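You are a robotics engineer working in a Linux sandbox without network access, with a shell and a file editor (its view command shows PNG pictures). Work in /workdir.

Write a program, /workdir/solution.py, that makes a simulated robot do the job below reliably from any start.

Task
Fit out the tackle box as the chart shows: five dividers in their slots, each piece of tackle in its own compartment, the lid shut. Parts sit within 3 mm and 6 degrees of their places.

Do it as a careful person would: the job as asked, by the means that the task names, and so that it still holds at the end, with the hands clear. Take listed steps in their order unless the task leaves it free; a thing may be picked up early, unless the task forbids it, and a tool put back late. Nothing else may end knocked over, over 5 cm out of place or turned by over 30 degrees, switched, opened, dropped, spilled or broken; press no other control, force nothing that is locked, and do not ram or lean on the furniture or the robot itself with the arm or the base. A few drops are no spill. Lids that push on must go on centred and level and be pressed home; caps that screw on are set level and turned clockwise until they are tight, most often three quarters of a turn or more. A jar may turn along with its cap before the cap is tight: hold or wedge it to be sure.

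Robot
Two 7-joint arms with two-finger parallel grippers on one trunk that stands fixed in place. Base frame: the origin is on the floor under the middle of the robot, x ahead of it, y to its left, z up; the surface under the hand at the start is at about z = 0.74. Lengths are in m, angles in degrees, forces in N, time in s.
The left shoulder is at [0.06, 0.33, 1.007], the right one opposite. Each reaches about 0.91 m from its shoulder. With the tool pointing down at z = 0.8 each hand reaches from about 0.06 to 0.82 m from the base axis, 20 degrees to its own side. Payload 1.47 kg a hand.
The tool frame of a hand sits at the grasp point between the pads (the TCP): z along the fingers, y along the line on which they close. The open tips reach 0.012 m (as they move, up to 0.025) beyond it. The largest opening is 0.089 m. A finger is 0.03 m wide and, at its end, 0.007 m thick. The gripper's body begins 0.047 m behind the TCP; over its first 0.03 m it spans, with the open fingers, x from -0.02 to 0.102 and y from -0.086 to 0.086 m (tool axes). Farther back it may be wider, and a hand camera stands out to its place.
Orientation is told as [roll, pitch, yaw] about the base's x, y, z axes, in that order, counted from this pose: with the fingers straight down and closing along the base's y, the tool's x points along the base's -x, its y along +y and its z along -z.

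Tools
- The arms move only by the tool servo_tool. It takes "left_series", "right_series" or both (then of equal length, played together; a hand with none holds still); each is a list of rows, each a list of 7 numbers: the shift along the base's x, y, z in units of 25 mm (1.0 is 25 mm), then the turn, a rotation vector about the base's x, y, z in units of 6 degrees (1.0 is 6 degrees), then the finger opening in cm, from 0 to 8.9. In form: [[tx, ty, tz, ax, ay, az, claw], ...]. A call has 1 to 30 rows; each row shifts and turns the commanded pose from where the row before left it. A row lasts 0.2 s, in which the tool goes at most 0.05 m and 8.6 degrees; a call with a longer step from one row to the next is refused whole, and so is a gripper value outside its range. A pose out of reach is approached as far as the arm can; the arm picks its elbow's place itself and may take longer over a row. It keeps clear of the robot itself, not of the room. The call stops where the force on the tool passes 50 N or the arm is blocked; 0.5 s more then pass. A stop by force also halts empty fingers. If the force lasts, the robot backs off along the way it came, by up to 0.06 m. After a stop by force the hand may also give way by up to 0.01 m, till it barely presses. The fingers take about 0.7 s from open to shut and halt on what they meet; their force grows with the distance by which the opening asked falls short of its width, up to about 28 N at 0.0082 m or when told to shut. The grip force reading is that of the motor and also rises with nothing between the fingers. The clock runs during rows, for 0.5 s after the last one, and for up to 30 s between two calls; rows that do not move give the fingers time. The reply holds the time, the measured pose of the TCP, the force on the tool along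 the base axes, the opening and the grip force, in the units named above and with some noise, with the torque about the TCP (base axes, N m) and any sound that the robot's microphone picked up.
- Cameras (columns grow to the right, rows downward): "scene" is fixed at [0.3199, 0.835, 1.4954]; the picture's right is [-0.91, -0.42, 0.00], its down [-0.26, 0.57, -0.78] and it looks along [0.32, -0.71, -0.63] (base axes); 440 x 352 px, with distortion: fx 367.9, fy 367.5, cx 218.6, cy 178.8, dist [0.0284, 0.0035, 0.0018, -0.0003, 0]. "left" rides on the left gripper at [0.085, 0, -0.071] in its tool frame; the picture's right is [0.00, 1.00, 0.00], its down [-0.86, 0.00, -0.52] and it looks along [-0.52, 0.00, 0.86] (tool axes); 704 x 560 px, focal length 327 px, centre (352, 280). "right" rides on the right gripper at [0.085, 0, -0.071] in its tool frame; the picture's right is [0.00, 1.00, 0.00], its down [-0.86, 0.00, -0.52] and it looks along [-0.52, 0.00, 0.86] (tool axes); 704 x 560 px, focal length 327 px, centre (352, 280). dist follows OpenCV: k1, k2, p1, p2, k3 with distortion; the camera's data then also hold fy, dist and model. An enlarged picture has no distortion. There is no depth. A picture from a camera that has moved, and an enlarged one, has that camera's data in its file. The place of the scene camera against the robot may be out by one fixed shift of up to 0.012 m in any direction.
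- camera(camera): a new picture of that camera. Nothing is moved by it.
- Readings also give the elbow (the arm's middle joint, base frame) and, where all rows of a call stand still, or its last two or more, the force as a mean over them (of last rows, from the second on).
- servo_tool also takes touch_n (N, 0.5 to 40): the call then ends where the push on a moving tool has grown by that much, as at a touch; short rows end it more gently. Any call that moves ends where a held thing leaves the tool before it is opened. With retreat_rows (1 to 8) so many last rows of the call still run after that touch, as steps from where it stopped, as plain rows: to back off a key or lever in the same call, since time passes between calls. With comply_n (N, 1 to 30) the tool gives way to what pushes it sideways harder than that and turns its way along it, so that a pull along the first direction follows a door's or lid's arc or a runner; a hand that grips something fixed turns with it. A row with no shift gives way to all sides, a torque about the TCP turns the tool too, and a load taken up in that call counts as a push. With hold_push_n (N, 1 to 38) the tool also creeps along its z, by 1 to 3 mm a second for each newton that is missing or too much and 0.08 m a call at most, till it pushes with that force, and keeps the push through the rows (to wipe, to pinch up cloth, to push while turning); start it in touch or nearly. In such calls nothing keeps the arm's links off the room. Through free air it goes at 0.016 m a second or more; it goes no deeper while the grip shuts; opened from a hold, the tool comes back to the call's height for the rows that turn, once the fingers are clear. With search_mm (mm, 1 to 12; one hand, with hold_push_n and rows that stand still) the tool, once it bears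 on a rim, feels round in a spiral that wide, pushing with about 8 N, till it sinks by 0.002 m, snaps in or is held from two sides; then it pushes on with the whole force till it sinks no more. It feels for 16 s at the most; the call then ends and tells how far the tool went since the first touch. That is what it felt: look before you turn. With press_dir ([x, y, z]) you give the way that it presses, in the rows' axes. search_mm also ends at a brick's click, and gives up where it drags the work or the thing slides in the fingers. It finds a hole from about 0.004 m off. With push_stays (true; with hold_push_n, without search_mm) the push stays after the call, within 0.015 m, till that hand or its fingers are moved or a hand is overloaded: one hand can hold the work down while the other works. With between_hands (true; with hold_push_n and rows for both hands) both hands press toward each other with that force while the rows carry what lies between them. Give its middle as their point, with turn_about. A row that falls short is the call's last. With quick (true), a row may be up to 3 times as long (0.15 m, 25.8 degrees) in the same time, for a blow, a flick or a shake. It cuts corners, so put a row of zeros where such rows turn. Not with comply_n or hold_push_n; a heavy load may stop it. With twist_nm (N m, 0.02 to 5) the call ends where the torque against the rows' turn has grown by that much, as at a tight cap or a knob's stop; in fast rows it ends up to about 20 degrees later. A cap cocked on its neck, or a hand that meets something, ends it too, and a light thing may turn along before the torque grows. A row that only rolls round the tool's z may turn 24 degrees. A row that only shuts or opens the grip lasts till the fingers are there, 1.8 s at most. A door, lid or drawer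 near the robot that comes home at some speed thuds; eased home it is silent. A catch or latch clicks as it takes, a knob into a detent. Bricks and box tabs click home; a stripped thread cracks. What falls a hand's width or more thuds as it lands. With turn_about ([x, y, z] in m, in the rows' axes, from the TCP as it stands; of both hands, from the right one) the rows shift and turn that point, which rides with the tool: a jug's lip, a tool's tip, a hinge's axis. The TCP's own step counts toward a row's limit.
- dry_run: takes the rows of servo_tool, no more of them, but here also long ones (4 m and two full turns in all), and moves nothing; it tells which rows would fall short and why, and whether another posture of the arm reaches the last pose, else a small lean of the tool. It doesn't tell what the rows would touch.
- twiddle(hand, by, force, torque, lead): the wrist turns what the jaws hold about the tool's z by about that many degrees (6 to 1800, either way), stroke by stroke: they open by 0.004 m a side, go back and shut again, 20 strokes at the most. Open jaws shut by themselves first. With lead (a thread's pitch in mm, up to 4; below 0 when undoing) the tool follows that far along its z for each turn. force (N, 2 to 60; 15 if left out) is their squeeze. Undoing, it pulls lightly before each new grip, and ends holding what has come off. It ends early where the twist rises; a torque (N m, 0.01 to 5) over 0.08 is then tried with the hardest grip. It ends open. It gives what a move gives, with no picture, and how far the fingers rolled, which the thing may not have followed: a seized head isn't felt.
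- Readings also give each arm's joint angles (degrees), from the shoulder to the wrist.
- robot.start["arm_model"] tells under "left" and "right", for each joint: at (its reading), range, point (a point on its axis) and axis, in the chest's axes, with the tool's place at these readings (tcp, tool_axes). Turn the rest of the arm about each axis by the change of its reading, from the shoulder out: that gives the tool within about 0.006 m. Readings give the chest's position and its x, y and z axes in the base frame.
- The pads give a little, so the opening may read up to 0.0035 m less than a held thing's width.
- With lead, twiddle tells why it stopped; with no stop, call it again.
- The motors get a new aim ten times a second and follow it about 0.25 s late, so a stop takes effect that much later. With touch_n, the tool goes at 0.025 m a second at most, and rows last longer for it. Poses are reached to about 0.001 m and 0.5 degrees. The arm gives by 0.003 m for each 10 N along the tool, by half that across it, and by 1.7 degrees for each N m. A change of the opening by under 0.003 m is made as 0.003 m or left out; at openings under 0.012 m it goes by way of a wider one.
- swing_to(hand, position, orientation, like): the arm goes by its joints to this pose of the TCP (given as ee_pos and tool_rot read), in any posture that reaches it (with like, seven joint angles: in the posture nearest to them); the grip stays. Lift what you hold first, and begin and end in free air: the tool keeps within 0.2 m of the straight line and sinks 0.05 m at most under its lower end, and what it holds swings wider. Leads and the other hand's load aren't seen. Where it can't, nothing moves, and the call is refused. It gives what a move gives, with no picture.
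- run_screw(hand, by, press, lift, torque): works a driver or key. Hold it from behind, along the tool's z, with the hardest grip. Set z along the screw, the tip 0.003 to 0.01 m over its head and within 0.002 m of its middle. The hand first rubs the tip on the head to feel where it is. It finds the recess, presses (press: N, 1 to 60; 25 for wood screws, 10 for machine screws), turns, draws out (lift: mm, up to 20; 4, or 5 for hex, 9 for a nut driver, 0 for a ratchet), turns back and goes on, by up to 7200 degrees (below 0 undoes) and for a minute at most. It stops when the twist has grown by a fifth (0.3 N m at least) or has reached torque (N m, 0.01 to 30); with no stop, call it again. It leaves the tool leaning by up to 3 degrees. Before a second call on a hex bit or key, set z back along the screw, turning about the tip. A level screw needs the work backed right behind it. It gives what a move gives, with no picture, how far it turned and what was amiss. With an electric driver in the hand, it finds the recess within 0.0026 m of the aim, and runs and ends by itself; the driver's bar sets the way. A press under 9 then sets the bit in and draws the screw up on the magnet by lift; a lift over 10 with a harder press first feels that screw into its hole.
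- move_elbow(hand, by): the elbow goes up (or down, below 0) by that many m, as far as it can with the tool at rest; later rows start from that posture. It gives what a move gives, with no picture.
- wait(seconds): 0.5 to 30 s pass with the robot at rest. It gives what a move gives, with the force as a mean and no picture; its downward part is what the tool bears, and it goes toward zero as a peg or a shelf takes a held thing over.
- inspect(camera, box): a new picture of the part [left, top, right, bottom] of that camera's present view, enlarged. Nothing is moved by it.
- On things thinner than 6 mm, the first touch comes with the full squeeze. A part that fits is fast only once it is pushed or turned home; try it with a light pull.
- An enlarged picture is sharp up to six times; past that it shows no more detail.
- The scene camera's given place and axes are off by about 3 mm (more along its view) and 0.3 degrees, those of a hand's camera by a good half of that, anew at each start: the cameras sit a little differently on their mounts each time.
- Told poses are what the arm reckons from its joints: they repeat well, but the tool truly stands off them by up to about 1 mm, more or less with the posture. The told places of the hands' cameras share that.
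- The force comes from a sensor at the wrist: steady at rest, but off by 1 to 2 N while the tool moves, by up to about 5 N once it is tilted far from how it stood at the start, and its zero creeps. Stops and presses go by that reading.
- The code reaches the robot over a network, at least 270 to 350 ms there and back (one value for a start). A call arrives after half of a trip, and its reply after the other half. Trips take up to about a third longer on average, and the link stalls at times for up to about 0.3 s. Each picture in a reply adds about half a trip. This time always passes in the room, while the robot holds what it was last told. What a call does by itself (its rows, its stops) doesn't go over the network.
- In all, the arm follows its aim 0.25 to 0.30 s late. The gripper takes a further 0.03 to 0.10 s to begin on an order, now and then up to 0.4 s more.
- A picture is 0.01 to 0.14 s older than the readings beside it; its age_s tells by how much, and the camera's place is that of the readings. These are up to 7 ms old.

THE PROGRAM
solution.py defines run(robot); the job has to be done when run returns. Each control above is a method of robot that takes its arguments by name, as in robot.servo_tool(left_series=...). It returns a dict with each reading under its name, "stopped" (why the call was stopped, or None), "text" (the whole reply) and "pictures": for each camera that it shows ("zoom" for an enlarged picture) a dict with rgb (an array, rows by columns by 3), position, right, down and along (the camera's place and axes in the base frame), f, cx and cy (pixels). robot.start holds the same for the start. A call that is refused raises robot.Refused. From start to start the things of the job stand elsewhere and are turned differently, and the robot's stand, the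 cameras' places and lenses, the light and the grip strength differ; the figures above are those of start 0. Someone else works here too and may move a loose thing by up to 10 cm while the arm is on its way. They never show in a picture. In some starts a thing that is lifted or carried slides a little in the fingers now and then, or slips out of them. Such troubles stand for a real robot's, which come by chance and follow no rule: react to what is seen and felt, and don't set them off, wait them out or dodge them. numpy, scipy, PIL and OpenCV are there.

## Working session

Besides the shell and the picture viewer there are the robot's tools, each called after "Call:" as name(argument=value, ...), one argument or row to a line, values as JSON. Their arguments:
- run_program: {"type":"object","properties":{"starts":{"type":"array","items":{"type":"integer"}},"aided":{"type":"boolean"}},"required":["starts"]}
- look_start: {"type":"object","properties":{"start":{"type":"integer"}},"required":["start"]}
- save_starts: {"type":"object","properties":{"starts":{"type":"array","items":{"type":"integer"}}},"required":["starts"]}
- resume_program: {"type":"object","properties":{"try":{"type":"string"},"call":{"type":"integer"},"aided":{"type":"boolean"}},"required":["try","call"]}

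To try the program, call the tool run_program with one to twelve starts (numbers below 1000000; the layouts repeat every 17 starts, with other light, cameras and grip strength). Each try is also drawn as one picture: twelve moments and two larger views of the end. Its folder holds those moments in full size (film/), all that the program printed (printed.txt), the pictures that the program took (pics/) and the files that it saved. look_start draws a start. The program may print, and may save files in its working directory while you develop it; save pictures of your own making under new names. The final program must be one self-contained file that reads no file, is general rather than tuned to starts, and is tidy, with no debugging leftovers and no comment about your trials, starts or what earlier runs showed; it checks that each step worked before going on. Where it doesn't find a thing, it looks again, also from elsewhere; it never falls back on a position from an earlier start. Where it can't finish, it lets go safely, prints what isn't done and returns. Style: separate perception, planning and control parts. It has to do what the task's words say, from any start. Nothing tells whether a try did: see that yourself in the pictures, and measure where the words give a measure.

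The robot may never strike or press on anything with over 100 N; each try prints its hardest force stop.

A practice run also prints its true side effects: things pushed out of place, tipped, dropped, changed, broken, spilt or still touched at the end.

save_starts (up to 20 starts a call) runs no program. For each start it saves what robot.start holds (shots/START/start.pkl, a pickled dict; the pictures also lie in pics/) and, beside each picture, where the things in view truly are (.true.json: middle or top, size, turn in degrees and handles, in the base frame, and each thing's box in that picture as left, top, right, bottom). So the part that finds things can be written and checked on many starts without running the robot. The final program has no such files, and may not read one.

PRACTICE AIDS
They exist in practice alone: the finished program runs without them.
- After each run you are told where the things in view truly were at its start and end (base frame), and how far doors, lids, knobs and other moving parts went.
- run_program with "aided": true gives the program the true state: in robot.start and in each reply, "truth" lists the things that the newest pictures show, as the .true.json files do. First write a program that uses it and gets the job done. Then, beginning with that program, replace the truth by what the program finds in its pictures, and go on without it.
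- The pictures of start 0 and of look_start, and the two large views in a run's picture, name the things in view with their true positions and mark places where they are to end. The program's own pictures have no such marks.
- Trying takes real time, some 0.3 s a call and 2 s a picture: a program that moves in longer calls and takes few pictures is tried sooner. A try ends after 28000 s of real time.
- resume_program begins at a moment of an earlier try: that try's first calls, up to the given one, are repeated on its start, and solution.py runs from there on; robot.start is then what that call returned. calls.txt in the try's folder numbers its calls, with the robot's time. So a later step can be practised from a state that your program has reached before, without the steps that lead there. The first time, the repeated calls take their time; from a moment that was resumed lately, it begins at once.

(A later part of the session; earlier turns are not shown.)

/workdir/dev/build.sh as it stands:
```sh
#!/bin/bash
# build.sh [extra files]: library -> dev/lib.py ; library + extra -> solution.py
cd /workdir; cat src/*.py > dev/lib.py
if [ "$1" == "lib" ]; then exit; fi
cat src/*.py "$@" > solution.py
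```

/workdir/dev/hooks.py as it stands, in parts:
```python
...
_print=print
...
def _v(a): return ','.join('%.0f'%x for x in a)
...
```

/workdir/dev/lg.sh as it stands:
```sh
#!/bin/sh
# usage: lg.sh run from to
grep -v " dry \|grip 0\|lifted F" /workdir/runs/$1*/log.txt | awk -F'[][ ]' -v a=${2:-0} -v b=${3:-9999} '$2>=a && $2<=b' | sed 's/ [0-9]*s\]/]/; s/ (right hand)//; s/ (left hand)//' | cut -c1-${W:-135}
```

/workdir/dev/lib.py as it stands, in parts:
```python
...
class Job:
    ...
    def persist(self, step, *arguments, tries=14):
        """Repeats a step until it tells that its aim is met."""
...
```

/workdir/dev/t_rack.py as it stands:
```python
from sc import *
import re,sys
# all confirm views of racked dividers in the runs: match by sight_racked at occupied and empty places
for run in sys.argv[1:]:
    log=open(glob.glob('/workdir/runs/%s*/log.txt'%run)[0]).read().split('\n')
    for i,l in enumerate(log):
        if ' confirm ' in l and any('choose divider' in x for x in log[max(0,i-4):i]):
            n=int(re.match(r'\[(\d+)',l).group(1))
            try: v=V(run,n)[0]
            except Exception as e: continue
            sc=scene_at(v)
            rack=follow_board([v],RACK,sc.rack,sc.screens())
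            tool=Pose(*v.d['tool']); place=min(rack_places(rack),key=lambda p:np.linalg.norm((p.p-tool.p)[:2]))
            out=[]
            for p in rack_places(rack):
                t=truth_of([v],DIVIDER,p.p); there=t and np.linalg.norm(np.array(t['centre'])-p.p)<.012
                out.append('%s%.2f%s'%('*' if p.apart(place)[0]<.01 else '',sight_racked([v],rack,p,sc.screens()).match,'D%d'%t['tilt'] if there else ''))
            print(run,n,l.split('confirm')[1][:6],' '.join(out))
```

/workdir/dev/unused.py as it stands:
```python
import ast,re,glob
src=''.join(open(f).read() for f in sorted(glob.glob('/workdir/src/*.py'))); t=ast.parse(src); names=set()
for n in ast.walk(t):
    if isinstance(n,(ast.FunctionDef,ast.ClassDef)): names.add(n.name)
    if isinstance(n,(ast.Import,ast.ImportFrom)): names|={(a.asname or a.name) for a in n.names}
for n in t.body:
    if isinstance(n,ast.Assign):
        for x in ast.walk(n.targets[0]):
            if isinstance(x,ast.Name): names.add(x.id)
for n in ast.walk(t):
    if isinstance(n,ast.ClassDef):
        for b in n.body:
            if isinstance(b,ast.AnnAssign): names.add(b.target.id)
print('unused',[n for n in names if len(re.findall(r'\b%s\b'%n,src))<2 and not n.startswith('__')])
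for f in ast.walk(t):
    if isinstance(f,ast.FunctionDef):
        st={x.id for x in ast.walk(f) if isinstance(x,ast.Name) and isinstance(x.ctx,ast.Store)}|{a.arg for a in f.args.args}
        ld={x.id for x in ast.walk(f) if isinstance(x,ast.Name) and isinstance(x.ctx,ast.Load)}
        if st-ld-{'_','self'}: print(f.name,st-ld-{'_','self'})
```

```bash
cd /workdir && time python3 dev/t_seat.py 044_start205 044_start285 044_start250 044_start133 044_start220 044_start289 038_start127 2>&1 | cut -c1-900; python3 dev/t_rack.py 044_start205 044_start285 044_start250 044_start133 | cut -c1-110
```

```text
Counter({(True, True): 192, (False, False): 121})
[]
044_start205 48  True  *0.86D0 0.88D0 0.86D0 0.83D0 0.84D0
044_start205 88  False *0.00 0.90D0 0.90D0 0.89D0 0.89D0
044_start205 111  True  *0.02 0.88D0 0.88D0 0.00D0 0.00D0
044_start205 132  True  *0.00 0.00D0 0.00D0 0.00D0 0.00D0
044_start205 153  True  0.03 *0.84D0 0.88D0 0.87D0 0.84D0
044_start205 172  True  0.07 0.05 *0.85D0 0.89D0 0.86D0
044_start205 193  True  0.06 0.16 0.03 *0.71D0 0.90D0
044_start205 214  True  0.04 0.11 0.14 0.05 *0.85D0
044_start285 48  True  *0.85D0 0.88D0 0.84D0 0.86D0 0.81D0
044_start285 69  True  0.00 *0.75D0 0.87D0 0.86D0 0.82D0
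044_start285 88  True  0.17 0.00 *0.82D0 0.89D0 0.87D0
044_start285 109  True  0.11 0.21 0.02 *0.67D0 0.87D0
044_start285 130  True  0.08 0.13 0.21 0.00 *0.82D0
044_start250 47  True  *0.74D0 0.88D0 0.87D0 0.85D0 0.84D0
044_start250 68  True  0.00 *0.72D0 0.88D0 0.87D0 0.85D0
044_start250 87  True  0.11 0.00 *0.73D0 0.89D0 0.85D0
044_start250 108  True  0.01 0.00 0.00 *0.74D0 0.89D0
044_start250 129  True  0.03 0.08 0.00 0.00 *0.75D0
044_start133 55  True  *0.80D0 0.88D0 0.87D0 0.86D0 0.82D0
044_start133 76  True  0.16 *0.86D10 0.90D0 0.87D0 0.82D10
044_start133 95  True  0.22 0.11 *0.70D0 0.88D0 0.89D10
044_start133 116  True  0.13 0.24 0.16 *0.89D10 0.90D0
044_start133 137  True  0.09 0.14 0.23 0.14 *0.84D8
real	0m51.596s
user	1m34.937s
sys	0m1.406s
```

```bash
cd /workdir && cat > dev/x39.py <<'E'
_rc=read_chart
def read_chart(view):
    r=_rc(view); _print('chart view',view.side,view.n,_v(view.camera.p*1000),r is not None); return None if view.side=='left' else r
def _main(job):
    _print(job.persist(job.get_ready,tries=1), job.scene.chart and job.scene.chart.slots)
def _verdict(job): pass
E
dev/build.sh dev/hooks.py dev/x39.py; awk 'length>120' src/*.py; python3 dev/unused.py
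```

```text
unused ['run']
```

Call:
run_program(
  starts=[301,308],
  aided=true,
)

```text
start 301: the program ran to its end; ended at 173 s after 84 calls; force stops 0; side effects: none; picture: runs/049_start301/film.png
truly, at the start (base frame, m): tackle box middle [0.57, 0.017, 0.758], turned -93.0 degrees; yellow divider middle [0.566, 0.338, 0.767], turned -92.0 degrees; yellow divider middle [0.564, 0.298, 0.767], turned -92.0 degrees; yellow divider middle [0.563, 0.258, 0.767], turned -92.0 degrees; yellow divider middle [0.561, 0.218, 0.767], turned -92.0 degrees; yellow divider middle [0.56, 0.178, 0.767], turned -92.0 degrees; green minnow lure middle [0.723, -0.165, 0.748], turned -32.0 degrees; pink pencil lure middle [0.54, -0.235, 0.76], turned -90.0 degrees; orange crank lure middle [0.53, -0.354, 0.76], turned -90.0 degrees; red popper lure middle [0.709, -0.313, 0.748], turned 81.0 degrees; bell sinker middle [0.583, -0.355, 0.763], turned -90.0 degrees; purple bead tub middle [0.411, -0.241, 0.751], turned 105.0 degrees; white float middle [0.434, -0.383, 0.751], turned -175.0 degrees; blue leader spool middle [0.624, -0.426, 0.748], turned 40.0 degrees; tackle board middle [0.565, -0.285, 0.75], turned -90.0 degrees; divider board middle [0.563, 0.258, 0.75], turned -92.0 degrees
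truly, at the end (base frame, m): tackle box middle [0.57, 0.017, 0.758], turned -93.0 degrees; yellow divider middle [0.566, 0.338, 0.767], turned -92.0 degrees; yellow divider middle [0.564, 0.298, 0.767], turned -92.0 degrees; yellow divider middle [0.563, 0.258, 0.767], turned -92.0 degrees; yellow divider middle [0.561, 0.218, 0.767], turned -92.0 degrees; yellow divider middle [0.56, 0.178, 0.767], turned -92.0 degrees; green minnow lure middle [0.723, -0.165, 0.748], turned -32.0 degrees; pink pencil lure middle [0.54, -0.235, 0.76], turned -90.0 degrees; orange crank lure middle [0.53, -0.354, 0.76], turned -90.0 degrees; red popper lure middle [0.709, -0.313, 0.748], turned 81.0 degrees; bell sinker middle [0.583, -0.355, 0.763], turned -90.0 degrees; purple bead tub middle [0.411, -0.241, 0.751], turned 105.0 degrees; white float middle [0.434, -0.383, 0.751], turned -175.0 degrees; blue leader spool middle [0.624, -0.426, 0.748], turned 40.0 degrees; tackle board middle [0.565, -0.285, 0.75], turned -90.0 degrees; divider board middle [0.563, 0.258, 0.75], turned -92.0 degrees
truly, parts that move: tackle box lid turns from 0 (shut) to 125 (open) degrees: 125 at the start, 125 to 125 on the way, 125 at the end
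chart view left 14 364,298,1003 True
chart view left 16 365,299,1003 True
chart view left 18 314,394,1016 True
chart view left 20 315,395,1016 True
chart view left 22 422,225,993 True
chart view left 24 422,227,993 True
chart view left 26 387,238,1010 False
chart view left 28 389,239,1010 True
chart view left 30 313,138,1011 False
chart view left 32 315,139,1010 True
chart view right 35 362,-262,1004 False
chart view right 37 311,-358,1015 False
chart view right 39 420,-189,994 False
chart view right 41 386,-202,1009 False
chart view right 43 312,-100,1010 False
chart view left 46 362,-261,1003 False
chart view left 48 420,-188,993 False
chart view left 50 388,-201,1011 False
chart view left 52 314,-100,1009 False
chart view right 55 419,225,991 True
True [(0, 1), (0, 4), (1, 2), (1, 5), (2, 3)]
[84] Not done: the divider in lane 1, slot 1; the divider in lane 1, slot 4; the divider in lane 2, slot 2; the divider in lane 2, slot 5; the divider in l
calls 84 t 172.7 real 81

start 308: the program ran to its end; ended at 145 s after 73 calls; force stops 0; side effects: none; picture: runs/049_start308/film.png
truly, at the start (base frame, m): tackle box middle [0.518, 0.013, 0.758], turned -85.0 degrees; yellow divider middle [0.523, 0.347, 0.767], turned -101.0 degrees; yellow divider middle [0.515, 0.308, 0.767], turned -101.0 degrees; yellow divider middle [0.508, 0.269, 0.767], turned -101.0 degrees; yellow divider middle [0.5, 0.23, 0.767], turned -101.0 degrees; yellow divider middle [0.492, 0.19, 0.767], turned -101.0 degrees; green minnow lure middle [0.434, -0.44, 0.748], turned 11.0 degrees; pink pencil lure middle [0.49, -0.235, 0.76], turned -90.0 degrees; orange crank lure middle [0.48, -0.354, 0.76], turned -90.0 degrees; red popper lure middle [0.379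, -0.087, 0.748], turned -86.0 degrees; bell sinker middle [0.533, -0.355, 0.763], turned -90.0 degrees; purple bead tub middle [0.43, -0.183, 0.763], turned -149.0 degrees; white float middle [0.671, -0.182, 0.748], turned 26.0 degrees; blue leader spool middle [0.598, -0.442, 0.748], turned -54.0 degrees; tackle board middle [0.515, -0.285, 0.75], turned -90.0 degrees; tackle box lid middle [0.652, 0.025, 0.847], turned to 125.0 degrees (shut 0.0, open 125.0)
truly, at the end (base frame, m): tackle box middle [0.518, 0.013, 0.758], turned -85.0 degrees; yellow divider middle [0.523, 0.347, 0.767], turned -101.0 degrees; yellow divider middle [0.515, 0.308, 0.767], turned -101.0 degrees; yellow divider middle [0.508, 0.269, 0.767], turned -101.0 degrees; yellow divider middle [0.5, 0.23, 0.767], turned -101.0 degrees; green minnow lure middle [0.434, -0.44, 0.748], turned 11.0 degrees; pink pencil lure middle [0.49, -0.235, 0.76], turned -90.0 degrees; orange crank lure middle [0.48, -0.354, 0.76], turned -90.0 degrees; bell sinker middle [0.533, -0.355, 0.763], turned -90.0 degrees; purple bead tub middle [0.43, -0.183, 0.763], turned -149.0 degrees; white float middle [0.671, -0.182, 0.748], turned 26.0 degrees; blue leader spool middle [0.598, -0.442, 0.748], turned -54.0 degrees; tackle board middle [0.515, -0.285, 0.75], turned -90.0 degrees; divider board middle [0.508, 0.269, 0.75], turned -101.0 degrees; chart middle [0.752, 0.372, 0.873], turned -91.0 degrees
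truly, parts that move: tackle box lid turns from 0 (shut) to 125 (open) degrees: 125 at the start, 125 to 125 on the way, 125 at the end
chart view left 14 308,298,1003 True
chart view left 16 304,299,1004 True
chart view left 18 268,391,1016 False
chart view left 20 265,392,1017 True
chart view left 22 363,222,993 True
chart view left 24 359,222,992 True
chart view left 26 332,233,1012 False
chart view left 28 328,232,1011 True
chart view left 30 269,136,1012 False
chart view left 32 266,137,1011 True
chart view right 35 310,-265,1003 False
chart view right 37 271,-361,1014 False
chart view right 39 367,-191,994 False
chart view right 41 333,-205,1010 False
chart view right 43 271,-104,1009 False
chart view right 45 272,-104,1008 True
True [(0, 1), (0, 4), (1, 2), (1, 5), (2, 3)]
[73] Not done: the divider in lane 1, slot 1; the divider in lane 1, slot 4; the divider in lane 2, slot 2; the divider in lane 2, slot 5; the divider in l
calls 73 t 144.7 real 71
```

```bash
cd /workdir && dev/build.sh dev/hooks.py
```

```text
(no output)
```

Call:
run_program(
  starts=[310,311,312,313,314,315,316,317,319],
  aided=true,
)

```text
start 310: the program ran to its end; ended at 951 s after 475 calls; force stops 0; side effects: none; picture: runs/050_start310/film.png
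truly, at the start (base frame, m): tackle box middle [0.533, 0.057, 0.758], turned -84.0 degrees; yellow divider middle [0.515, 0.396, 0.767], turned -103.0 degrees; yellow divider middle [0.506, 0.357, 0.767], turned -103.0 degrees; yellow divider middle [0.497, 0.318, 0.767], turned -103.0 degrees; yellow divider middle [0.488, 0.279, 0.767], turned -103.0 degrees; yellow divider middle [0.479, 0.24, 0.767], turned -103.0 degrees; green minnow lure middle [0.459, -0.401, 0.748], turned 147.0 degrees; pink pencil lure middle [0.49, -0.185, 0.76], turned -90.0 degrees; orange crank lure middle [0.48, -0.304, 0.76], turned -90.0 degrees; red popper lure middle [0.381, -0.097, 0.748], turned -162.0 degrees; bell sinker middle [0.533, -0.305, 0.763], turned -90.0 degrees; purple bead tub middle [0.585, -0.088, 0.753], turned -180.0 degrees; white float middle [0.589, -0.193, 0.76], turned -65.0 degrees; blue leader spool middle [0.663, -0.143, 0.748], turned -11.0 degrees; tackle box lid middle [0.667, 0.071, 0.847], turned to 125.0 degrees (shut 0.0, open 125.0); tackle board middle [0.515, -0.235, 0.75], turned -90.0 degrees
truly, at the end (base frame, m): tackle box middle [0.527, 0.056, 0.758], turned -87.0 degrees; yellow divider middle [0.47, 0.129, 0.759], turned -87.0 degrees; yellow divider middle [0.525, 0.094, 0.759], turned -87.0 degrees; yellow divider middle [0.582, 0.059, 0.759], turned 93.0 degrees; yellow divider middle [0.475, 0.016, 0.759], turned -87.0 degrees; yellow divider middle [0.531, -0.019, 0.759], turned -87.0 degrees; green minnow lure middle [0.578, 0.116, 0.752], turned -87.0 degrees; pink pencil lure middle [0.585, 0.004, 0.752], turned -89.0 degrees; orange crank lure middle [0.524, 0.133, 0.752], turned -89.0 degrees; red popper lure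 middle [0.528, 0.038, 0.752], turned -88.0 degrees; bell sinker middle [0.532, -0.04, 0.755], turned -169.0 degrees; purple bead tub middle [0.467, 0.148, 0.755], turned 12.0 degrees; white float middle [0.472, 0.073, 0.752], turned -88.0 degrees; blue leader spool middle [0.476, -0.022, 0.752], turned -174.0 degrees; divider board middle [0.498, 0.321, 0.75], turned -103.0 degrees; tackle board middle [0.515, -0.235, 0.75], turned -90.0 degrees
truly, parts that move: tackle box lid turns from 0 (shut) to 125 (open) degrees: 125 at the start, -0 to 125 on the way, -0 at the end
[397] set down bead tub 391,50,756
END min 0,-0,1 y0 t0 | pen 1,2,1 y-2 t0 | cra 1,1,1 y-2 t0 | pop 0,1,1 y-1 t0 | sin -0,-1,0 t0 | bea -1,0,1 t0 | flo -0,1,0 y-1 t19 | lea -1,1,1 t0 lid []
[475] The tackle box is fitted out and shut.
calls 475 t 951.2 real 569

start 311: the program ran to its end; ended at 1272 s after 608 calls; force stops 0; side effects: none; picture: runs/050_start311/film.png
truly, at the start (base frame, m): tackle box middle [0.492, 0.032, 0.758], turned -88.0 degrees; yellow divider middle [0.441, 0.376, 0.767], turned -65.0 degrees; yellow divider middle [0.457, 0.339, 0.767], turned -65.0 degrees; yellow divider middle [0.474, 0.303, 0.767], turned -65.0 degrees; yellow divider middle [0.49, 0.267, 0.767], turned -65.0 degrees; yellow divider middle [0.507, 0.23, 0.767], turned -65.0 degrees; green minnow lure middle [0.367, -0.247, 0.76], turned 93.0 degrees; pink pencil lure middle [0.44, -0.185, 0.76], turned -90.0 degrees; orange crank lure middle [0.43, -0.304, 0.76], turned -90.0 degrees; red popper lure middle [0.345, -0.351, 0.758], turned -6.0 degrees; bell sinker middle [0.483, -0.305, 0.763], turned -90.0 degrees; purple bead tub middle [0.516, -0.396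, 0.751], turned 0.0 degrees; white float middle [0.554, -0.316, 0.76], turned 60.0 degrees; blue leader spool middle [0.353, -0.074, 0.748], turned -169.0 degrees; tackle box lid middle [0.627, 0.037, 0.847], turned to 125.0 degrees (shut 0.0, open 125.0); tackle board middle [0.465, -0.235, 0.75], turned -90.0 degrees
truly, at the end (base frame, m): tackle box middle [0.484, 0.033, 0.758], turned -88.0 degrees; yellow divider middle [0.428, 0.107, 0.759], turned -89.0 degrees; yellow divider middle [0.483, 0.07, 0.759], turned -89.0 degrees; yellow divider middle [0.538, 0.034, 0.759], turned 92.0 degrees; yellow divider middle [0.431, -0.007, 0.759], turned -89.0 degrees; yellow divider middle [0.486, -0.043, 0.759], turned -89.0 degrees; green minnow lure middle [0.536, 0.092, 0.752], turned -88.0 degrees; pink pencil lure middle [0.541, -0.023, 0.752], turned -89.0 degrees; orange crank lure middle [0.481, 0.109, 0.752], turned -88.0 degrees; red popper lure middle [0.485, 0.012, 0.752], turned -89.0 degrees; purple bead tub middle [0.427, 0.126, 0.755], turned 1.0 degrees; white float middle [0.43, 0.05, 0.752], turned -89.0 degrees; blue leader spool middle [0.431, -0.046, 0.752], turned -35.0 degrees; divider board middle [0.473, 0.304, 0.75], turned -66.0 degrees; tackle board middle [0.465, -0.235, 0.75], turned -90.0 degrees; chart middle [0.719, 0.392, 0.873], turned -77.0 degrees
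truly, parts that move: tackle box lid turns from 0 (shut) to 125 (open) degrees: 125 at the start, -0 to 125 on the way, -0 at the end
[195] Setback: the pencil has moved.
[248] Setback: the crank slipped out.
[263] Setback: the fingers missed the crank.
[280] Setback: the crank slipped out.
[319] Setback: the box is out of sight.
[323] set down crank 350,30,750
[366] drag crank True 1 480,113,838 y92 l0 7s
[425] Setback: the sinker can't be put down as it sits in the fingers.
[430] set down sinker 350,31,756
[518] Setback: the float can't be put down as it sits in the fingers.
[522] set down float 349,30,758
END min 0,-0,1 y0 t0 | pen 1,-1,1 y-1 t0 | cra -0,-0,1 y0 t0 | pop 0,-2,1 y-1 t0 | bea 0,0,1 t0 | flo 1,0,0 y-1 t19 | lea -2,-1,1 t0 lid [-0.0]
[608] The tackle box is fitted out and shut.
calls 608 t 1271.6 real 731

start 312: the program ran to its end; ended at 1207 s after 607 calls; force stops 0; side effects: none; picture: runs/050_start312/film.png
truly, at the start (base frame, m): tackle box middle [0.619, -0.033, 0.758], turned -103.0 degrees; yellow divider middle [0.615, 0.3, 0.767], turned -90.0 degrees; yellow divider middle [0.615, 0.26, 0.767], turned -90.0 degrees; yellow divider middle [0.615, 0.22, 0.767], turned -90.0 degrees; yellow divider middle [0.615, 0.18, 0.767], turned -90.0 degrees; yellow divider middle [0.615, 0.14, 0.767], turned -90.0 degrees; green minnow lure middle [0.466, -0.295, 0.748], turned 48.0 degrees; pink pencil lure middle [0.59, -0.285, 0.76], turned -90.0 degrees; orange crank lure middle [0.58, -0.404, 0.76], turned -90.0 degrees; red popper lure middle [0.787, -0.246, 0.748], turned 145.0 degrees; bell sinker middle [0.633, -0.405, 0.763], turned -90.0 degrees; purple bead tub middle [0.524, -0.481, 0.753], turned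 10.0 degrees; white float middle [0.72, -0.282, 0.76], turned 90.0 degrees; blue leader spool middle [0.58, -0.484, 0.748], turned -54.0 degrees; divider board middle [0.615, 0.22, 0.75], turned -90.0 degrees; tackle board middle [0.615, -0.335, 0.75], turned -90.0 degrees
truly, at the end (base frame, m): tackle box middle [0.609, -0.033, 0.758], turned -103.0 degrees; yellow divider middle [0.573, 0.052, 0.759], turned -103.0 degrees; yellow divider middle [0.617, 0.003, 0.759], turned -103.0 degrees; yellow divider middle [0.662, -0.046, 0.759], turned 77.0 degrees; yellow divider middle [0.548, -0.058, 0.759], turned -103.0 degrees; yellow divider middle [0.592, -0.107, 0.759], turned 77.0 degrees; green minnow lure middle [0.675, 0.01, 0.752], turned -105.0 degrees; pink pencil lure middle [0.649, -0.101, 0.752], turned -104.0 degrees; orange crank lure middle [0.623, 0.044, 0.756], turned -63.0 degrees; red popper lure middle [0.605, -0.053, 0.752], turned -104.0 degrees; purple bead tub middle [0.577, 0.071, 0.755], turned -23.0 degrees; white float middle [0.56, -0.004, 0.752], turned -102.0 degrees; blue leader spool middle [0.538, -0.095, 0.752], turned 52.0 degrees; tackle board middle [0.615, -0.335, 0.75], turned -90.0 degrees; divider board middle [0.615, 0.224, 0.75], turned -90.0 degrees
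truly, parts that move: tackle box lid turns from 0 (shut) to 125 (open) degrees: 125 at the start, -0 to 125 on the way, -0 at the end
[176] Setback: the fingers missed the pencil.
[251] Setback: the crank has moved.
[286] drag crank True 1 625,51,848 y118 l0 4s
[299] drag crank True 1 624,42,848 y160 l0 5s
[427] set down minnow 480,-11,748
[474] set down popper 480,-11,748
[522] set down bead tub 480,-11,755
[564] drag bead tub True 1 583,70,845 y-0 l15 7s
END min 1,-1,1 y-2 t0 | pen 0,-0,1 y-1 t0 | cra -4,2,5 y40 t90 | pop 1,-2,1 y-1 t0 | bea -1,-1,1 t0 | flo -0,-2,0 y1 t19 | lea -1,-0,1 t0 lid [-0.0]
[607] The tackle box is fitted out and shut.
calls 607 t 1207.2 real 721

start 313: the program ran to its end; ended at 932 s after 481 calls; force stops 0; side effects: none; picture: runs/050_start313/film.png
truly, at the start (base frame, m): tackle box middle [0.539, -0.085, 0.758], turned -88.0 degrees; yellow divider middle [0.56, 0.242, 0.767], turned -107.0 degrees; yellow divider middle [0.548, 0.203, 0.767], turned -107.0 degrees; yellow divider middle [0.536, 0.165, 0.767], turned -107.0 degrees; yellow divider middle [0.525, 0.127, 0.767], turned -107.0 degrees; yellow divider middle [0.513, 0.089, 0.767], turned -107.0 degrees; green minnow lure middle [0.408, -0.071, 0.748], turned 75.0 degrees; pink pencil lure middle [0.49, -0.335, 0.76], turned -90.0 degrees; orange crank lure middle [0.48, -0.454, 0.76], turned -90.0 degrees; red popper lure middle [0.697, -0.265, 0.748], turned 74.0 degrees; bell sinker middle [0.533, -0.455, 0.763], turned -90.0 degrees; purple bead tub middle [0.362, -0.337, 0.751], turned -42.0 degrees; white float middle [0.409, -0.254, 0.748], turned 4.0 degrees; blue leader spool middle [0.644, -0.415, 0.754], turned 34.0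 degrees; divider board middle [0.536, 0.165, 0.75], turned -107.0 degrees; tackle board middle [0.515, -0.385, 0.75], turned -90.0 degrees
truly, at the end (base frame, m): tackle box middle [0.53, -0.084, 0.758], turned -88.0 degrees; yellow divider middle [0.474, -0.011, 0.759], turned -88.0 degrees; yellow divider middle [0.529, -0.047, 0.759], turned -88.0 degrees; yellow divider middle [0.584, -0.083, 0.759], turned 92.0 degrees; yellow divider middle [0.477, -0.124, 0.759], turned -88.0 degrees; yellow divider middle [0.532, -0.16, 0.759], turned -88.0 degrees; green minnow lure middle [0.582, -0.026, 0.752], turned -89.0 degrees; pink pencil lure middle [0.587, -0.138, 0.752], turned -88.0 degrees; orange crank lure middle [0.528, -0.007, 0.752], turned -92.0 degrees; red popper lure middle [0.531, -0.103, 0.752], turned -87.0 degrees; purple bead tub middle [0.473, 0.009, 0.755], turned -81.0 degrees; white float middle [0.476, -0.067, 0.752], turned -88.0 degrees; blue leader spool middle [0.48, -0.161, 0.752], turned 33.0 degrees; tackle board middle [0.515, -0.385, 0.75], turned -90.0 degrees; divider board middle [0.536, 0.164, 0.75], turned -107.0 degrees
truly, parts that move: tackle box lid turns from 0 (shut) to 125 (open) degrees: 125 at the start, -0 to 125 on the way, -0 at the end
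[92] Setback: the divider slipped out.
[240] Setback: the crank slipped out.
[310] drag popper True 1 529,-86,838 y92 l0 7s
[384] drag bead tub True 1 473,10,843 y0 l15 6s
[472] Setback: servo_tool was refused: row 1 steps farther than a row can; nothing moved.
END min -0,-1,1 y-1 t0 | pen 1,1,1 y0 t0 | cra 1,1,1 y-4 t0 | pop 0,-0,1 y1 t0 | sin -0,-1,0 t0 | bea 0,0,1 t0 | flo 1,0,0 y0 t19 | lea 1,1,1 t0 lid []
[481] The tackle box is fitted out and shut.
calls 481 t 931.5 real 566

start 314: the program ran to its end; ended at 880 s after 478 calls; force stops 0; side effects: none; picture: runs/050_start314/film.png
truly, at the start (base frame, m): tackle box middle [0.623, -0.016, 0.758], turned -89.0 degrees; yellow divider middle [0.603, 0.299, 0.767], turned -91.0 degrees; yellow divider middle [0.603, 0.259, 0.767], turned -91.0 degrees; yellow divider middle [0.603, 0.219, 0.767], turned -91.0 degrees; yellow divider middle [0.602, 0.179, 0.767], turned -91.0 degrees; yellow divider middle [0.602, 0.139, 0.767], turned -91.0 degrees; green minnow lure middle [0.513, -0.265, 0.76], turned -79.0 degrees; pink pencil lure middle [0.59, -0.285, 0.76], turned -90.0 degrees; orange crank lure middle [0.58, -0.404, 0.76], turned -90.0 degrees; red popper lure middle [0.479, -0.083, 0.748], turned 19.0 degrees; bell sinker middle [0.633, -0.405, 0.763], turned -90.0 degrees; purple bead tub middle [0.463, -0.46, 0.751], turned 123.0 degrees; white float middle [0.697, -0.477, 0.748], turned -146.0 degrees; blue leader spool middle [0.764, -0.367, 0.748], turned 70.0 degrees; tackle board middle [0.615, -0.335, 0.75], turned -90.0 degrees; divider board middle [0.603, 0.219, 0.75], turned -91.0 degrees
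truly, at the end (base frame, m): tackle box middle [0.617, -0.014, 0.758], turned -90.0 degrees; yellow divider middle [0.563, 0.062, 0.759], turned -90.0 degrees; yellow divider middle [0.617, 0.024, 0.759], turned -90.0 degrees; yellow divider middle [0.671, -0.014, 0.759], turned 90.0 degrees; yellow divider middle [0.563, -0.052, 0.759], turned -90.0 degrees; yellow divider middle [0.617, -0.09, 0.759], turned -90.0 degrees; green minnow lure middle [0.669, 0.045, 0.752], turned -91.0 degrees; pink pencil lure middle [0.673, -0.07, 0.752], turned -90.0 degrees; orange crank lure middle [0.618, 0.063, 0.752], turned -91.0 degrees; red popper lure middle [0.617, -0.034, 0.752], turned -90.0 degrees; purple bead tub middle [0.561, 0.081, 0.755], turned 79.0 degrees; white float middle [0.563, 0.005, 0.752], turned -90.0 degrees; blue leader spool middle [0.564, -0.09, 0.752], turned 81.0 degrees; tackle board middle [0.615, -0.335, 0.75], turned -90.0 degrees; divider board middle [0.603, 0.219, 0.75], turned -91.0 degrees
truly, parts that move: tackle box lid turns from 0 (shut) to 125 (open) degrees: 125 at the start, -0 to 125 on the way, -0 at the end
[190] drag minnow True 1 671,56,837 y-0 l15 6s
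[204] drag minnow True 1 665,61,839 y-47 l21 6s
[278] drag crank True 1 616,64,836 y89 l0 6s
[382] drag bead tub True 1 562,82,843 y-0 l0 7s
END min -2,2,1 y-1 t0 | pen 2,1,1 y0 t0 | cra 1,1,1 y-1 t0 | pop 0,-1,1 y0 t0 | sin 0,1,0 t0 | bea -2,0,1 t0 | flo -0,0,0 y0 t19 | lea 1,0,1 t0 lid []
[478] The tackle box is fitted out and shut.
calls 478 t 880.1 real 564

start 315: the program ran to its end; ended at 947 s after 488 calls; force stops 0; side effects: none; picture: runs/050_start315/film.png
truly, at the start (base frame, m): tackle box middle [0.645, -0.085, 0.758], turned -101.0 degrees; yellow divider middle [0.615, 0.25, 0.767], turned -90.0 degrees; yellow divider middle [0.615, 0.21, 0.767], turned -90.0 degrees; yellow divider middle [0.615, 0.17, 0.767], turned -90.0 degrees; yellow divider middle [0.615, 0.13, 0.767], turned -90.0 degrees; yellow divider middle [0.615, 0.09, 0.767], turned -90.0 degrees; green minnow lure middle [0.458, -0.174, 0.748], turned -73.0 degrees; pink pencil lure middle [0.621, -0.336, 0.76], turned -97.0 degrees; orange crank lure middle [0.597, -0.453, 0.76], turned -97.0 degrees; red popper lure middle [0.733, -0.396, 0.76], turned 159.0 degrees; bell sinker middle [0.65, -0.46, 0.763], turned -97.0 degrees; purple bead tub middle [0.456, -0.518, 0.751], turned 144.0 degrees; white float middle [0.503, -0.426, 0.751], turned -175.0 degrees; blue leader spool middle [0.465, -0.267, 0.748], turned -164.0 degrees; tackle board middle [0.64, -0.389, 0.75], turned -97.0 degrees; divider board middle [0.615, 0.17, 0.75], turned -90.0 degrees
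truly, at the end (base frame, m): tackle box middle [0.642, -0.09, 0.758], turned -100.0 degrees; yellow divider middle [0.602, -0.006, 0.759], turned -100.0 degrees; yellow divider middle [0.649, -0.052, 0.759], turned -100.0 degrees; yellow divider middle [0.695, -0.099, 0.759], turned -99.0 degrees; yellow divider middle [0.582, -0.118, 0.759], turned -100.0 degrees; yellow divider middle [0.629, -0.164, 0.759], turned -100.0 degrees; green minnow lure middle [0.702, -0.04, 0.752], turned -101.0 degrees; pink pencil lure middle [0.687, -0.153, 0.752], turned -103.0 degrees; orange crank lure middle [0.655, -0.015, 0.752], turned -100.0 degrees; red popper lure middle [0.638, -0.108, 0.752], turned -99.0 degrees; purple bead tub middle [0.605, 0.013, 0.755], turned 107.0 degrees; white float middle [0.592, -0.064, 0.752], turned -98.0 degrees; blue leader spool middle [0.576, -0.155, 0.752], turned 143.0 degrees; tackle board middle [0.64, -0.389, 0.75], turned -97.0 degrees
truly, parts that move: tackle box lid turns from 0 (shut) to 125 (open) degrees: 125 at the start, -0 to 125 on the way, -0 at the end
[189] drag minnow True 1 705,-28,838 y-10 l15 5s
[373] Setback: the float can't be put down as it sits in the fingers.
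[373] Setback: the float can't be put down as it sits in the fingers.
[391] drag float True 1 588,-72,840 y80 l0 8s
END min -4,2,1 y-1 t0 | pen 1,3,1 y-3 t0 | cra -0,0,1 y0 t0 | pop -1,0,1 y1 t0 | bea -0,0,1 t0 | flo 0,-2,0 y2 t54 | lea 0,1,1 t0 lid [-0.0]
[488] The tackle box is fitted out and shut.
calls 488 t 947.0 real 580

start 316: the program ran to its end; ended at 948 s after 504 calls; force stops 0; side effects: none; picture: runs/050_start316/film.png
truly, at the start (base frame, m): tackle box middle [0.481, -0.006, 0.758], turned -93.0 degrees; yellow divider middle [0.467, 0.344, 0.767], turned -96.0 degrees; yellow divider middle [0.463, 0.304, 0.767], turned -96.0 degrees; yellow divider middle [0.459, 0.264, 0.767], turned -96.0 degrees; yellow divider middle [0.455, 0.225, 0.767], turned -96.0 degrees; yellow divider middle [0.451, 0.185, 0.767], turned -96.0 degrees; green minnow lure middle [0.293, -0.26, 0.748], turned 103.0 degrees; pink pencil lure middle [0.44, -0.235, 0.76], turned -90.0 degrees; orange crank lure middle [0.43, -0.354, 0.76], turned -90.0 degrees; red popper lure middle [0.438, -0.441, 0.748], turned -60.0 degrees; bell sinker middle [0.483, -0.355, 0.763], turned -90.0 degrees; purple bead tub middle [0.592, -0.297, 0.751], turned -78.0 degrees; white float middle [0.615, -0.413, 0.748], turned 64.0 degrees; blue leader spool middle [0.598, -0.178, 0.748], turned 120.0 degrees; tackle board middle [0.465, -0.285, 0.75], turned -90.0 degrees; tackle box lid middle [0.615, -0.014, 0.847], turned to 125.0 degrees (shut 0.0, open 125.0)
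truly, at the end (base frame, m): tackle box middle [0.475, -0.007, 0.758], turned -94.0 degrees; yellow divider middle [0.427, 0.072, 0.759], turned -93.0 degrees; yellow divider middle [0.479, 0.031, 0.759], turned -94.0 degrees; yellow divider middle [0.53, -0.011, 0.759], turned 86.0 degrees; yellow divider middle [0.419, -0.041, 0.759], turned -94.0 degrees; yellow divider middle [0.47, -0.083, 0.759], turned -94.0 degrees; green minnow lure middle [0.534, 0.046, 0.752], turned -94.0 degrees; pink pencil lure middle [0.526, -0.067, 0.752], turned -94.0 degrees; orange crank lure middle [0.481, 0.069, 0.752], turned -94.0 degrees; red popper lure middle [0.474, -0.026, 0.752], turned -93.0 degrees; purple bead tub middle [0.43, 0.091, 0.755], turned 109.0 degrees; white float middle [0.423, 0.017, 0.752], turned -92.0 degrees; blue leader spool middle [0.416, -0.08, 0.752], turned 70.0 degrees; tackle board middle [0.465, -0.285, 0.75], turned -90.0 degrees; divider board middle [0.459, 0.265, 0.75], turned -96.0 degrees; chart middle [0.736, 0.325, 0.873], turned -82.0 degrees
truly, parts that move: tackle box lid turns from 0 (shut) to 125 (open) degrees: 125 at the start, -0 to 125 on the way, -0 at the end
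[196] Setback: the pencil slipped out.
[276] drag crank True 1 480,73,837 y86 l0 5s
[360] Setback: the bead tub slipped out.
[401] drag bead tub True 1 424,91,843 y-0 l0 6s
END min 1,-0,1 y0 t0 | pen 1,1,1 y0 t0 | cra 1,0,1 y0 t0 | pop 0,-0,1 y1 t0 | bea 2,-0,1 t180 | flo 0,1,0 y2 t54 | lea 0,-1,1 t0 lid [-0.0]
[504] The tackle box is fitted out and shut.
calls 504 t 947.4 real 584

start 317: the program ran to its end; ended at 1104 s after 560 calls; force stops 0; side effects: none; picture: runs/050_start317/film.png
truly, at the start (base frame, m): tackle box middle [0.638, -0.003, 0.758], turned -93.0 degrees; yellow divider middle [0.605, 0.333, 0.767], turned -91.0 degrees; yellow divider middle [0.604, 0.293, 0.767], turned -91.0 degrees; yellow divider middle [0.604, 0.253, 0.767], turned -91.0 degrees; yellow divider middle [0.603, 0.213, 0.767], turned -91.0 degrees; yellow divider middle [0.602, 0.173, 0.767], turned -91.0 degrees; green minnow lure middle [0.463, -0.209, 0.748], turned 131.0 degrees; pink pencil lure middle [0.614, -0.234, 0.76], turned -96.0 degrees; orange crank lure middle [0.591, -0.351, 0.76], turned -96.0 degrees; red popper lure middle [0.763, -0.297, 0.748], turned -96.0 degrees; bell sinker middle [0.644, -0.358, 0.763], turned -96.0 degrees; purple bead tub middle [0.448, -0.291, 0.751], turned -151.0 degrees; white float middle [0.486, -0.133, 0.748], turned 177.0 degrees; blue leader spool middle [0.736, -0.415, 0.758], turned 115.0 degrees; tackle board middle [0.633, -0.286, 0.75], turned -96.0 degrees; divider board middle [0.604, 0.253, 0.75], turned -91.0 degrees
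truly, at the end (base frame, m): tackle box middle [0.634, -0.003, 0.758], turned -93.0 degrees; yellow divider middle [0.584, 0.075, 0.759], turned -94.0 degrees; yellow divider middle [0.636, 0.034, 0.759], turned -94.0 degrees; yellow divider middle [0.687, -0.007, 0.759], turned 87.0 degrees; yellow divider middle [0.578, -0.038, 0.759], turned -94.0 degrees; yellow divider middle [0.629, -0.079, 0.759], turned -94.0 degrees; green minnow lure middle [0.691, 0.05, 0.752], turned -93.0 degrees; pink pencil lure middle [0.685, -0.064, 0.752], turned -94.0 degrees; orange crank lure middle [0.638, 0.073, 0.752], turned -94.0 degrees; red popper lure middle [0.632, -0.022, 0.752], turned -92.0 degrees; purple bead tub middle [0.585, 0.093, 0.755], turned 173.0 degrees; white float middle [0.58, 0.019, 0.752], turned -94.0 degrees; blue leader spool middle [0.575, -0.076, 0.752], turned -50.0 degrees; divider board middle [0.604, 0.255, 0.75], turned -91.0 degrees; tackle board middle [0.633, -0.286, 0.75], turned -96.0 degrees
truly, parts that move: tackle box lid turns from 0 (shut) to 125 (open) degrees: 125 at the start, -0 to 125 on the way, -0 at the end
[214] drag pencil True 1 682,-67,837 y-4 l0 6s
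[228] drag pencil True 1 682,-67,838 y86 l0 6s
[279] drag crank True 1 639,84,836 y87 l0 9s
[391] drag float True 1 580,7,838 y86 l0 8s
[456] drag leader spool True 1 575,-76,838 y0 l0 6s
[470] drag popper True 5 765,-281,829 y-96 l0 6s
[490] set down popper 500,0,749
END min 0,-1,1 y0 t0 | pen 0,-1,1 y-1 t0 | cra 0,0,1 y-1 t0 | pop -1,-0,1 y1 t0 | bea 0,-2,1 t0 | flo -1,0,0 y-1 t19 | lea -1,0,1 t0 lid [-0.0]
[560] The tackle box is fitted out and shut.
calls 560 t 1104.1 real 632

start 319: the program ran to its end; ended at 1081 s after 542 calls; force stops 0; side effects: none; picture: runs/050_start319/film.png
truly, at the start (base frame, m): tackle box middle [0.635, 0.07, 0.758], turned -99.0 degrees; yellow divider middle [0.624, 0.396, 0.767], turned -89.0 degrees; yellow divider middle [0.624, 0.356, 0.767], turned -89.0 degrees; yellow divider middle [0.625, 0.316, 0.767], turned -89.0 degrees; yellow divider middle [0.625, 0.276, 0.767], turned -89.0 degrees; yellow divider middle [0.625, 0.236, 0.767], turned -89.0 degrees; green minnow lure middle [0.473, -0.232, 0.748], turned -120.0 degrees; pink pencil lure middle [0.588, -0.162, 0.76], turned -89.0 degrees; orange crank lure middle [0.579, -0.281, 0.76], turned -89.0 degrees; red popper lure middle [0.456, -0.044, 0.748], turned 119.0 degrees; bell sinker middle [0.632, -0.281, 0.763], turned -89.0 degrees; purple bead tub middle [0.702, -0.224, 0.763], turned -108.0 degrees; white float middle [0.709, -0.352, 0.748], turned -145.0 degrees; blue leader spool middle [0.518, -0.333, 0.758], turned 172.0 degrees; divider board middle [0.625, 0.316, 0.75], turned -89.0 degrees; tackle box lid middle [0.768, 0.05, 0.847], turned to 125.0 degrees (shut 0.0, open 125.0)
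truly, at the end (base frame, m): tackle box middle [0.629, 0.074, 0.758], turned -100.0 degrees; yellow divider middle [0.589, 0.158, 0.759], turned -100.0 degrees; yellow divider middle [0.636, 0.112, 0.759], turned -100.0 degrees; yellow divider middle [0.683, 0.065, 0.759], turned 80.0 degrees; yellow divider middle [0.57, 0.046, 0.759], turned -100.0 degrees; yellow divider middle [0.617, 0.0, 0.759], turned -100.0 degrees; green minnow lure middle [0.692, 0.124, 0.752], turned -99.0 degrees; pink pencil lure middle [0.673, 0.011, 0.752], turned -99.0 degrees; orange crank lure middle [0.644, 0.149, 0.752], turned -98.0 degrees; red popper lure middle [0.626, 0.056, 0.752], turned -102.0 degrees; purple bead tub middle [0.592, 0.179, 0.755], turned 64.0 degrees; white float middle [0.579, 0.106, 0.752], turned -99.0 degrees; blue leader spool middle [0.565, 0.007, 0.752], turned 84.0 degrees; divider board middle [0.624, 0.319, 0.75], turned -89.0 degrees; tackle board middle [0.614, -0.212, 0.75], turned -89.0 degrees
truly, parts that move: tackle box lid turns from 0 (shut) to 125 (open) degrees: 125 at the start, -0 to 125 on the way, -0 at the end
[186] drag minnow True 1 689,132,836 y36 l0 6s
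[233] drag pencil True 1 672,3,836 y-9 l0 5s
[281] drag crank True 1 641,155,836 y81 l0 6s
[329] drag popper True 1 621,37,838 y74 l0 7s
[443] drag float True 1 576,91,837 y81 l0 6s
[452] Setback: the float has moved.
[466] drag float True 1 576,91,837 y126 l0 6s
END min -1,3,1 y1 t0 | pen 0,3,1 y1 t0 | cra 2,0,1 y2 t0 | pop 0,1,1 y-2 t0 | bea -1,2,1 t0 | flo -1,4,0 y1 t19 | lea 3,-1,1 t0 lid [-0.0]
[542] The tackle box is fitted out and shut.
calls 542 t 1080.8 real 621
```

```bash
cd /workdir && ls runs | tail -9 && echo "== 312" && W=170 dev/lg.sh 050_start312 236 312 && echo "== 313" && W=200 dev/lg.sh 050_start313 455 481 && sed -n 462,476p runs/050_start313/calls.txt
```

```text
050_start310
050_start311
050_start312
050_start313
050_start314
050_start315
050_start316
050_start317
050_start319
== 312
[236] in_hand True err 1,-1,-1 yaw 2 tilt 0/0 moved 0.0mm 0.0deg gap 0.0213
[237] let go 625,22,781 y-104 l0 drop 10 F [-0.1, -0.1, -0.1]
[239]   reply ['stopped in row 1: the held thing left the tool; the commanded pose is now the measured one']
[248] inspect True crank m0.53 err -0,-4,-4 yaw 179 tilt 0/90 OFF -4,-1 y-141 [245, 248]
[248] choose crank 1s None
[251] PRINT Setback: the crank has moved.
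[263] inspect False crank m0.53 err 0,-3,-4 yaw 179 tilt 0/90 OFF -4,-1 y-141 []
[273] survey right False cra 0.89 board 615,-336,746 rack 616,224,746
[279] inspect True crank m0.77 err 2,2,-4 yaw 1 tilt 0/90 OFF -4,4 y42 [276, 279]
[279] choose crank 1s None
[285]   reply ["stopped in row 7: the force on the tool changed by as much as was asked; the commanded pose now lies on the row's li
[286] PRINT drag crank True 1 625,51,848 y118 l0 4s
[292] inspect True crank m0.42 err -4,1,-4 yaw 178 tilt 0/90 OFF -8,1 y-141 [289, 292]
[292] choose crank 1s None
[298]   reply ["stopped in row 7: the force on the tool changed by as much as was asked; the commanded pose now lies on the row's li
[299] PRINT drag crank True 1 624,42,848 y160 l0 5s
[305] inspect True crank m0.53 err -0,1,-4 yaw -176 tilt 0/90 OFF -4,3 y-135 [302, 305]
[311] inspect True popper m0.92 err 1,-0,0 yaw 0 tilt 0/0  [308, 311]
[311] choose popper 1s None
== 313
[455] slot (0, 1) True err 0,-0,-0 yaw 1 tilt 0/0
[455] slot (0, 4) True err 0,-0,-0 yaw -0 tilt 0/0
[455] slot (1, 2) True err 0,-1,-0 yaw -0 tilt 0/0
[455] slot (1, 5) True err 0,0,-0 yaw 1 tilt 0/0
[455] slot (2, 3) True err 0,0,-0 yaw -0 tilt 0/0
[459] lid 125.0 []
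[468]   reply ['heard: click']
[472] PRINT Setback: servo_tool was refused: row 1 steps farther than a row can; nothing moved.
[474] lid 0.5 []
[481] PRINT The tackle box is fitted out and shut.
462 870.9 s servo_tool
463 871.3 s dry_run
464 871.7 s camera
465 872.3 s camera
466 875.5 s servo_tool
467 885.0 s servo_tool
468 893.1 s servo_tool
469 895.3 s servo_tool
470 895.7 s dry_run
471 905.9 s servo_tool
472 906.6 s camera
473 908.7 s camera
474 910.9 s camera
475 911.5 s camera
476 912.1 s camera
```

```bash
cd /workdir && echo "== 315" && W=170 dev/lg.sh 050_start315 165 200 && W=170 dev/lg.sh 050_start315 355 400 && echo "== 316" && W=170 dev/lg.sh 050_start316 345 410 && echo "== 319" && W=170 dev/lg.sh 050_start319 415 475
```

```text
== 315
[166] picked gap 0.0121
[172] in_hand True err 0,2,0 yaw 0 tilt 7/7 moved 0.0mm 0.0deg gap 0.0121
[173] let go 696,-76,771 y-100 l7 drop 0 F [-0.8, 0.4, 1.9]
[181] inspect True minnow m0.79 err 1,-0,-0 yaw 1 tilt 0/0 OFF 2,-1 y-2 [178, 181]
[187]   reply ["stopped in row 8: the force on the tool changed by as much as was asked; the commanded pose now lies on the row's l
[189] PRINT drag minnow True 1 705,-28,838 y-10 l15 5s
[196] inspect True minnow m0.86 err 1,1,-0 yaw 1 tilt 0/0 OFF -1,1 y-1 [192, 196]
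[356] choose float 4s right 500,-425,773 y-175 l8 open 36/17.6 -> 592,-55,774 y-100 l8 drop 2 shift 0
[358] confirm True m0.78 err -0,1,0 yaw 0 tilt 9/21
[363] picked gap 0.0175
[367] in_hand True err 1,7,6 yaw -1 tilt 4/16 moved 7.9mm 2.4deg gap 0.0175
[368]   reply ["stopped in row 11: the force on the tool changed by as much as was asked; the commanded pose now lies on the row's 
[373] in_hand True err -1,-4,16 yaw -1 tilt 6/22 moved 14.4mm 0.6deg gap 0.0175
[373] PRINT Setback: the float can't be put down as it sits in the fingers.
[373] PRINT Setback: the float can't be put down as it sits in the fingers.
[374]   reply ["stopped in row 10: the force on the tool changed by as much as was asked; the commanded pose now lies on the row's 
[374] let go 591,-59,779 y-99 l11 drop 0 F [-0.8, 1.1, 1.4]
[382] inspect True float m0.76 err -0,0,-1 yaw 1 tilt 7/54 OFF 1,-5 y5 [379, 382]
[389]   reply ["stopped in row 8: the force on the tool changed by as much as was asked; the commanded pose now lies on the row's l
[391] PRINT drag float True 1 588,-72,840 y80 l0 8s
[397] inspect True float m0.75 err -1,1,-1 yaw 0 tilt 7/54 OFF 0,-3 y3 [394, 397]
[398] choose float 2s right 593,-36,771 y83 l0 open 13/8.3 -> 595,-33,771 y80 l0 drop 0 shift 0
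[400] confirm True m0.77 err -1,1,-1 yaw 0 tilt 7/54
== 316
[349] inspect True bead tub m0.86 err 0,-0,0 yaw 0 tilt 0/0  [346, 349]
[350] choose bead tub 1s right 592,-297,782 y105 l0 open 44/26.0 -> 428,91,797 y86 l0 drop 10 shift 0
[352] confirm True m0.86 err 0,-0,0 yaw 0 tilt 0/0
[357] picked gap 0.0256
[360]   reply ['stopped in row 4: the held thing left the tool; the commanded pose is now the measured one']
[360] PRINT Setback: the bead tub slipped out.
[366] inspect True bead tub m0.87 err 0,0,-0 yaw 0 tilt 0/180  [363, 366]
[370] choose bead tub 4s right 650,-261,782 y-120 l0 open 44/26.0 -> 428,91,797 y86 l0 drop 10 shift 0
[372] confirm True m0.88 err 0,0,-0 yaw 0 tilt 0/180
[377] picked gap 0.024
[383] in_hand True err 0,-0,1 yaw 0 tilt 0/180 moved 0.0mm 0.0deg gap 0.024
[384] let go 429,90,797 y87 l0 drop 10 F [0.4, -0.2, 0.1]
[393] inspect True bead tub m0.85 err 0,1,-0 yaw 0 tilt 180/180 OFF 12,0 y-3 [389, 393]
[393] choose bead tub 0s None
[399]   reply ["stopped in row 8: the force on the tool changed by as much as was asked; the commanded pose now lies on the row's l
[401] PRINT drag bead tub True 1 424,91,843 y-0 l0 6s
[407] inspect True bead tub m0.77 err 1,0,-0 yaw 0 tilt 180/180 OFF 1,-0 y-2 [404, 407]
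[407] choose bead tub 0s None
== 319
[415] confirm True m0.81 err -1,-1,-0 yaw 0 tilt 7/19
[420] picked gap 0.0177
[424] in_hand True err -0,-2,9 yaw -0 tilt 7/26 moved 9.1mm 6.0deg gap 0.0177
[425] let go 578,97,775 y81 l3 drop 8 F [-1.2, -1.1, 4.3]
[435] inspect True float m0.78 err -1,0,-1 yaw -0 tilt 7/19 OFF -1,3 y-0 [432, 435]
[441]   reply ["stopped in row 8: the force on the tool changed by as much as was asked; the commanded pose now lies on the row's li
[443] PRINT drag float True 1 576,91,837 y81 l0 6s
[449] inspect True float m0.82 err -1,2,-1 yaw 0 tilt 7/19 OFF -2,4 y0 [446, 449]
[449] choose float 2s None
[452] PRINT Setback: the float has moved.
[458] inspect True float m0.82 err -1,1,-1 yaw 0 tilt 7/19 OFF -2,3 y0 [455, 458]
[464]   reply ["stopped in row 8: the force on the tool changed by as much as was asked; the commanded pose now lies on the row's li
[466] PRINT drag float True 1 576,91,837 y126 l0 6s
[472] inspect True float m0.79 err -1,2,-1 yaw -0 tilt 7/19 OFF -1,4 y1 [469, 472]
```

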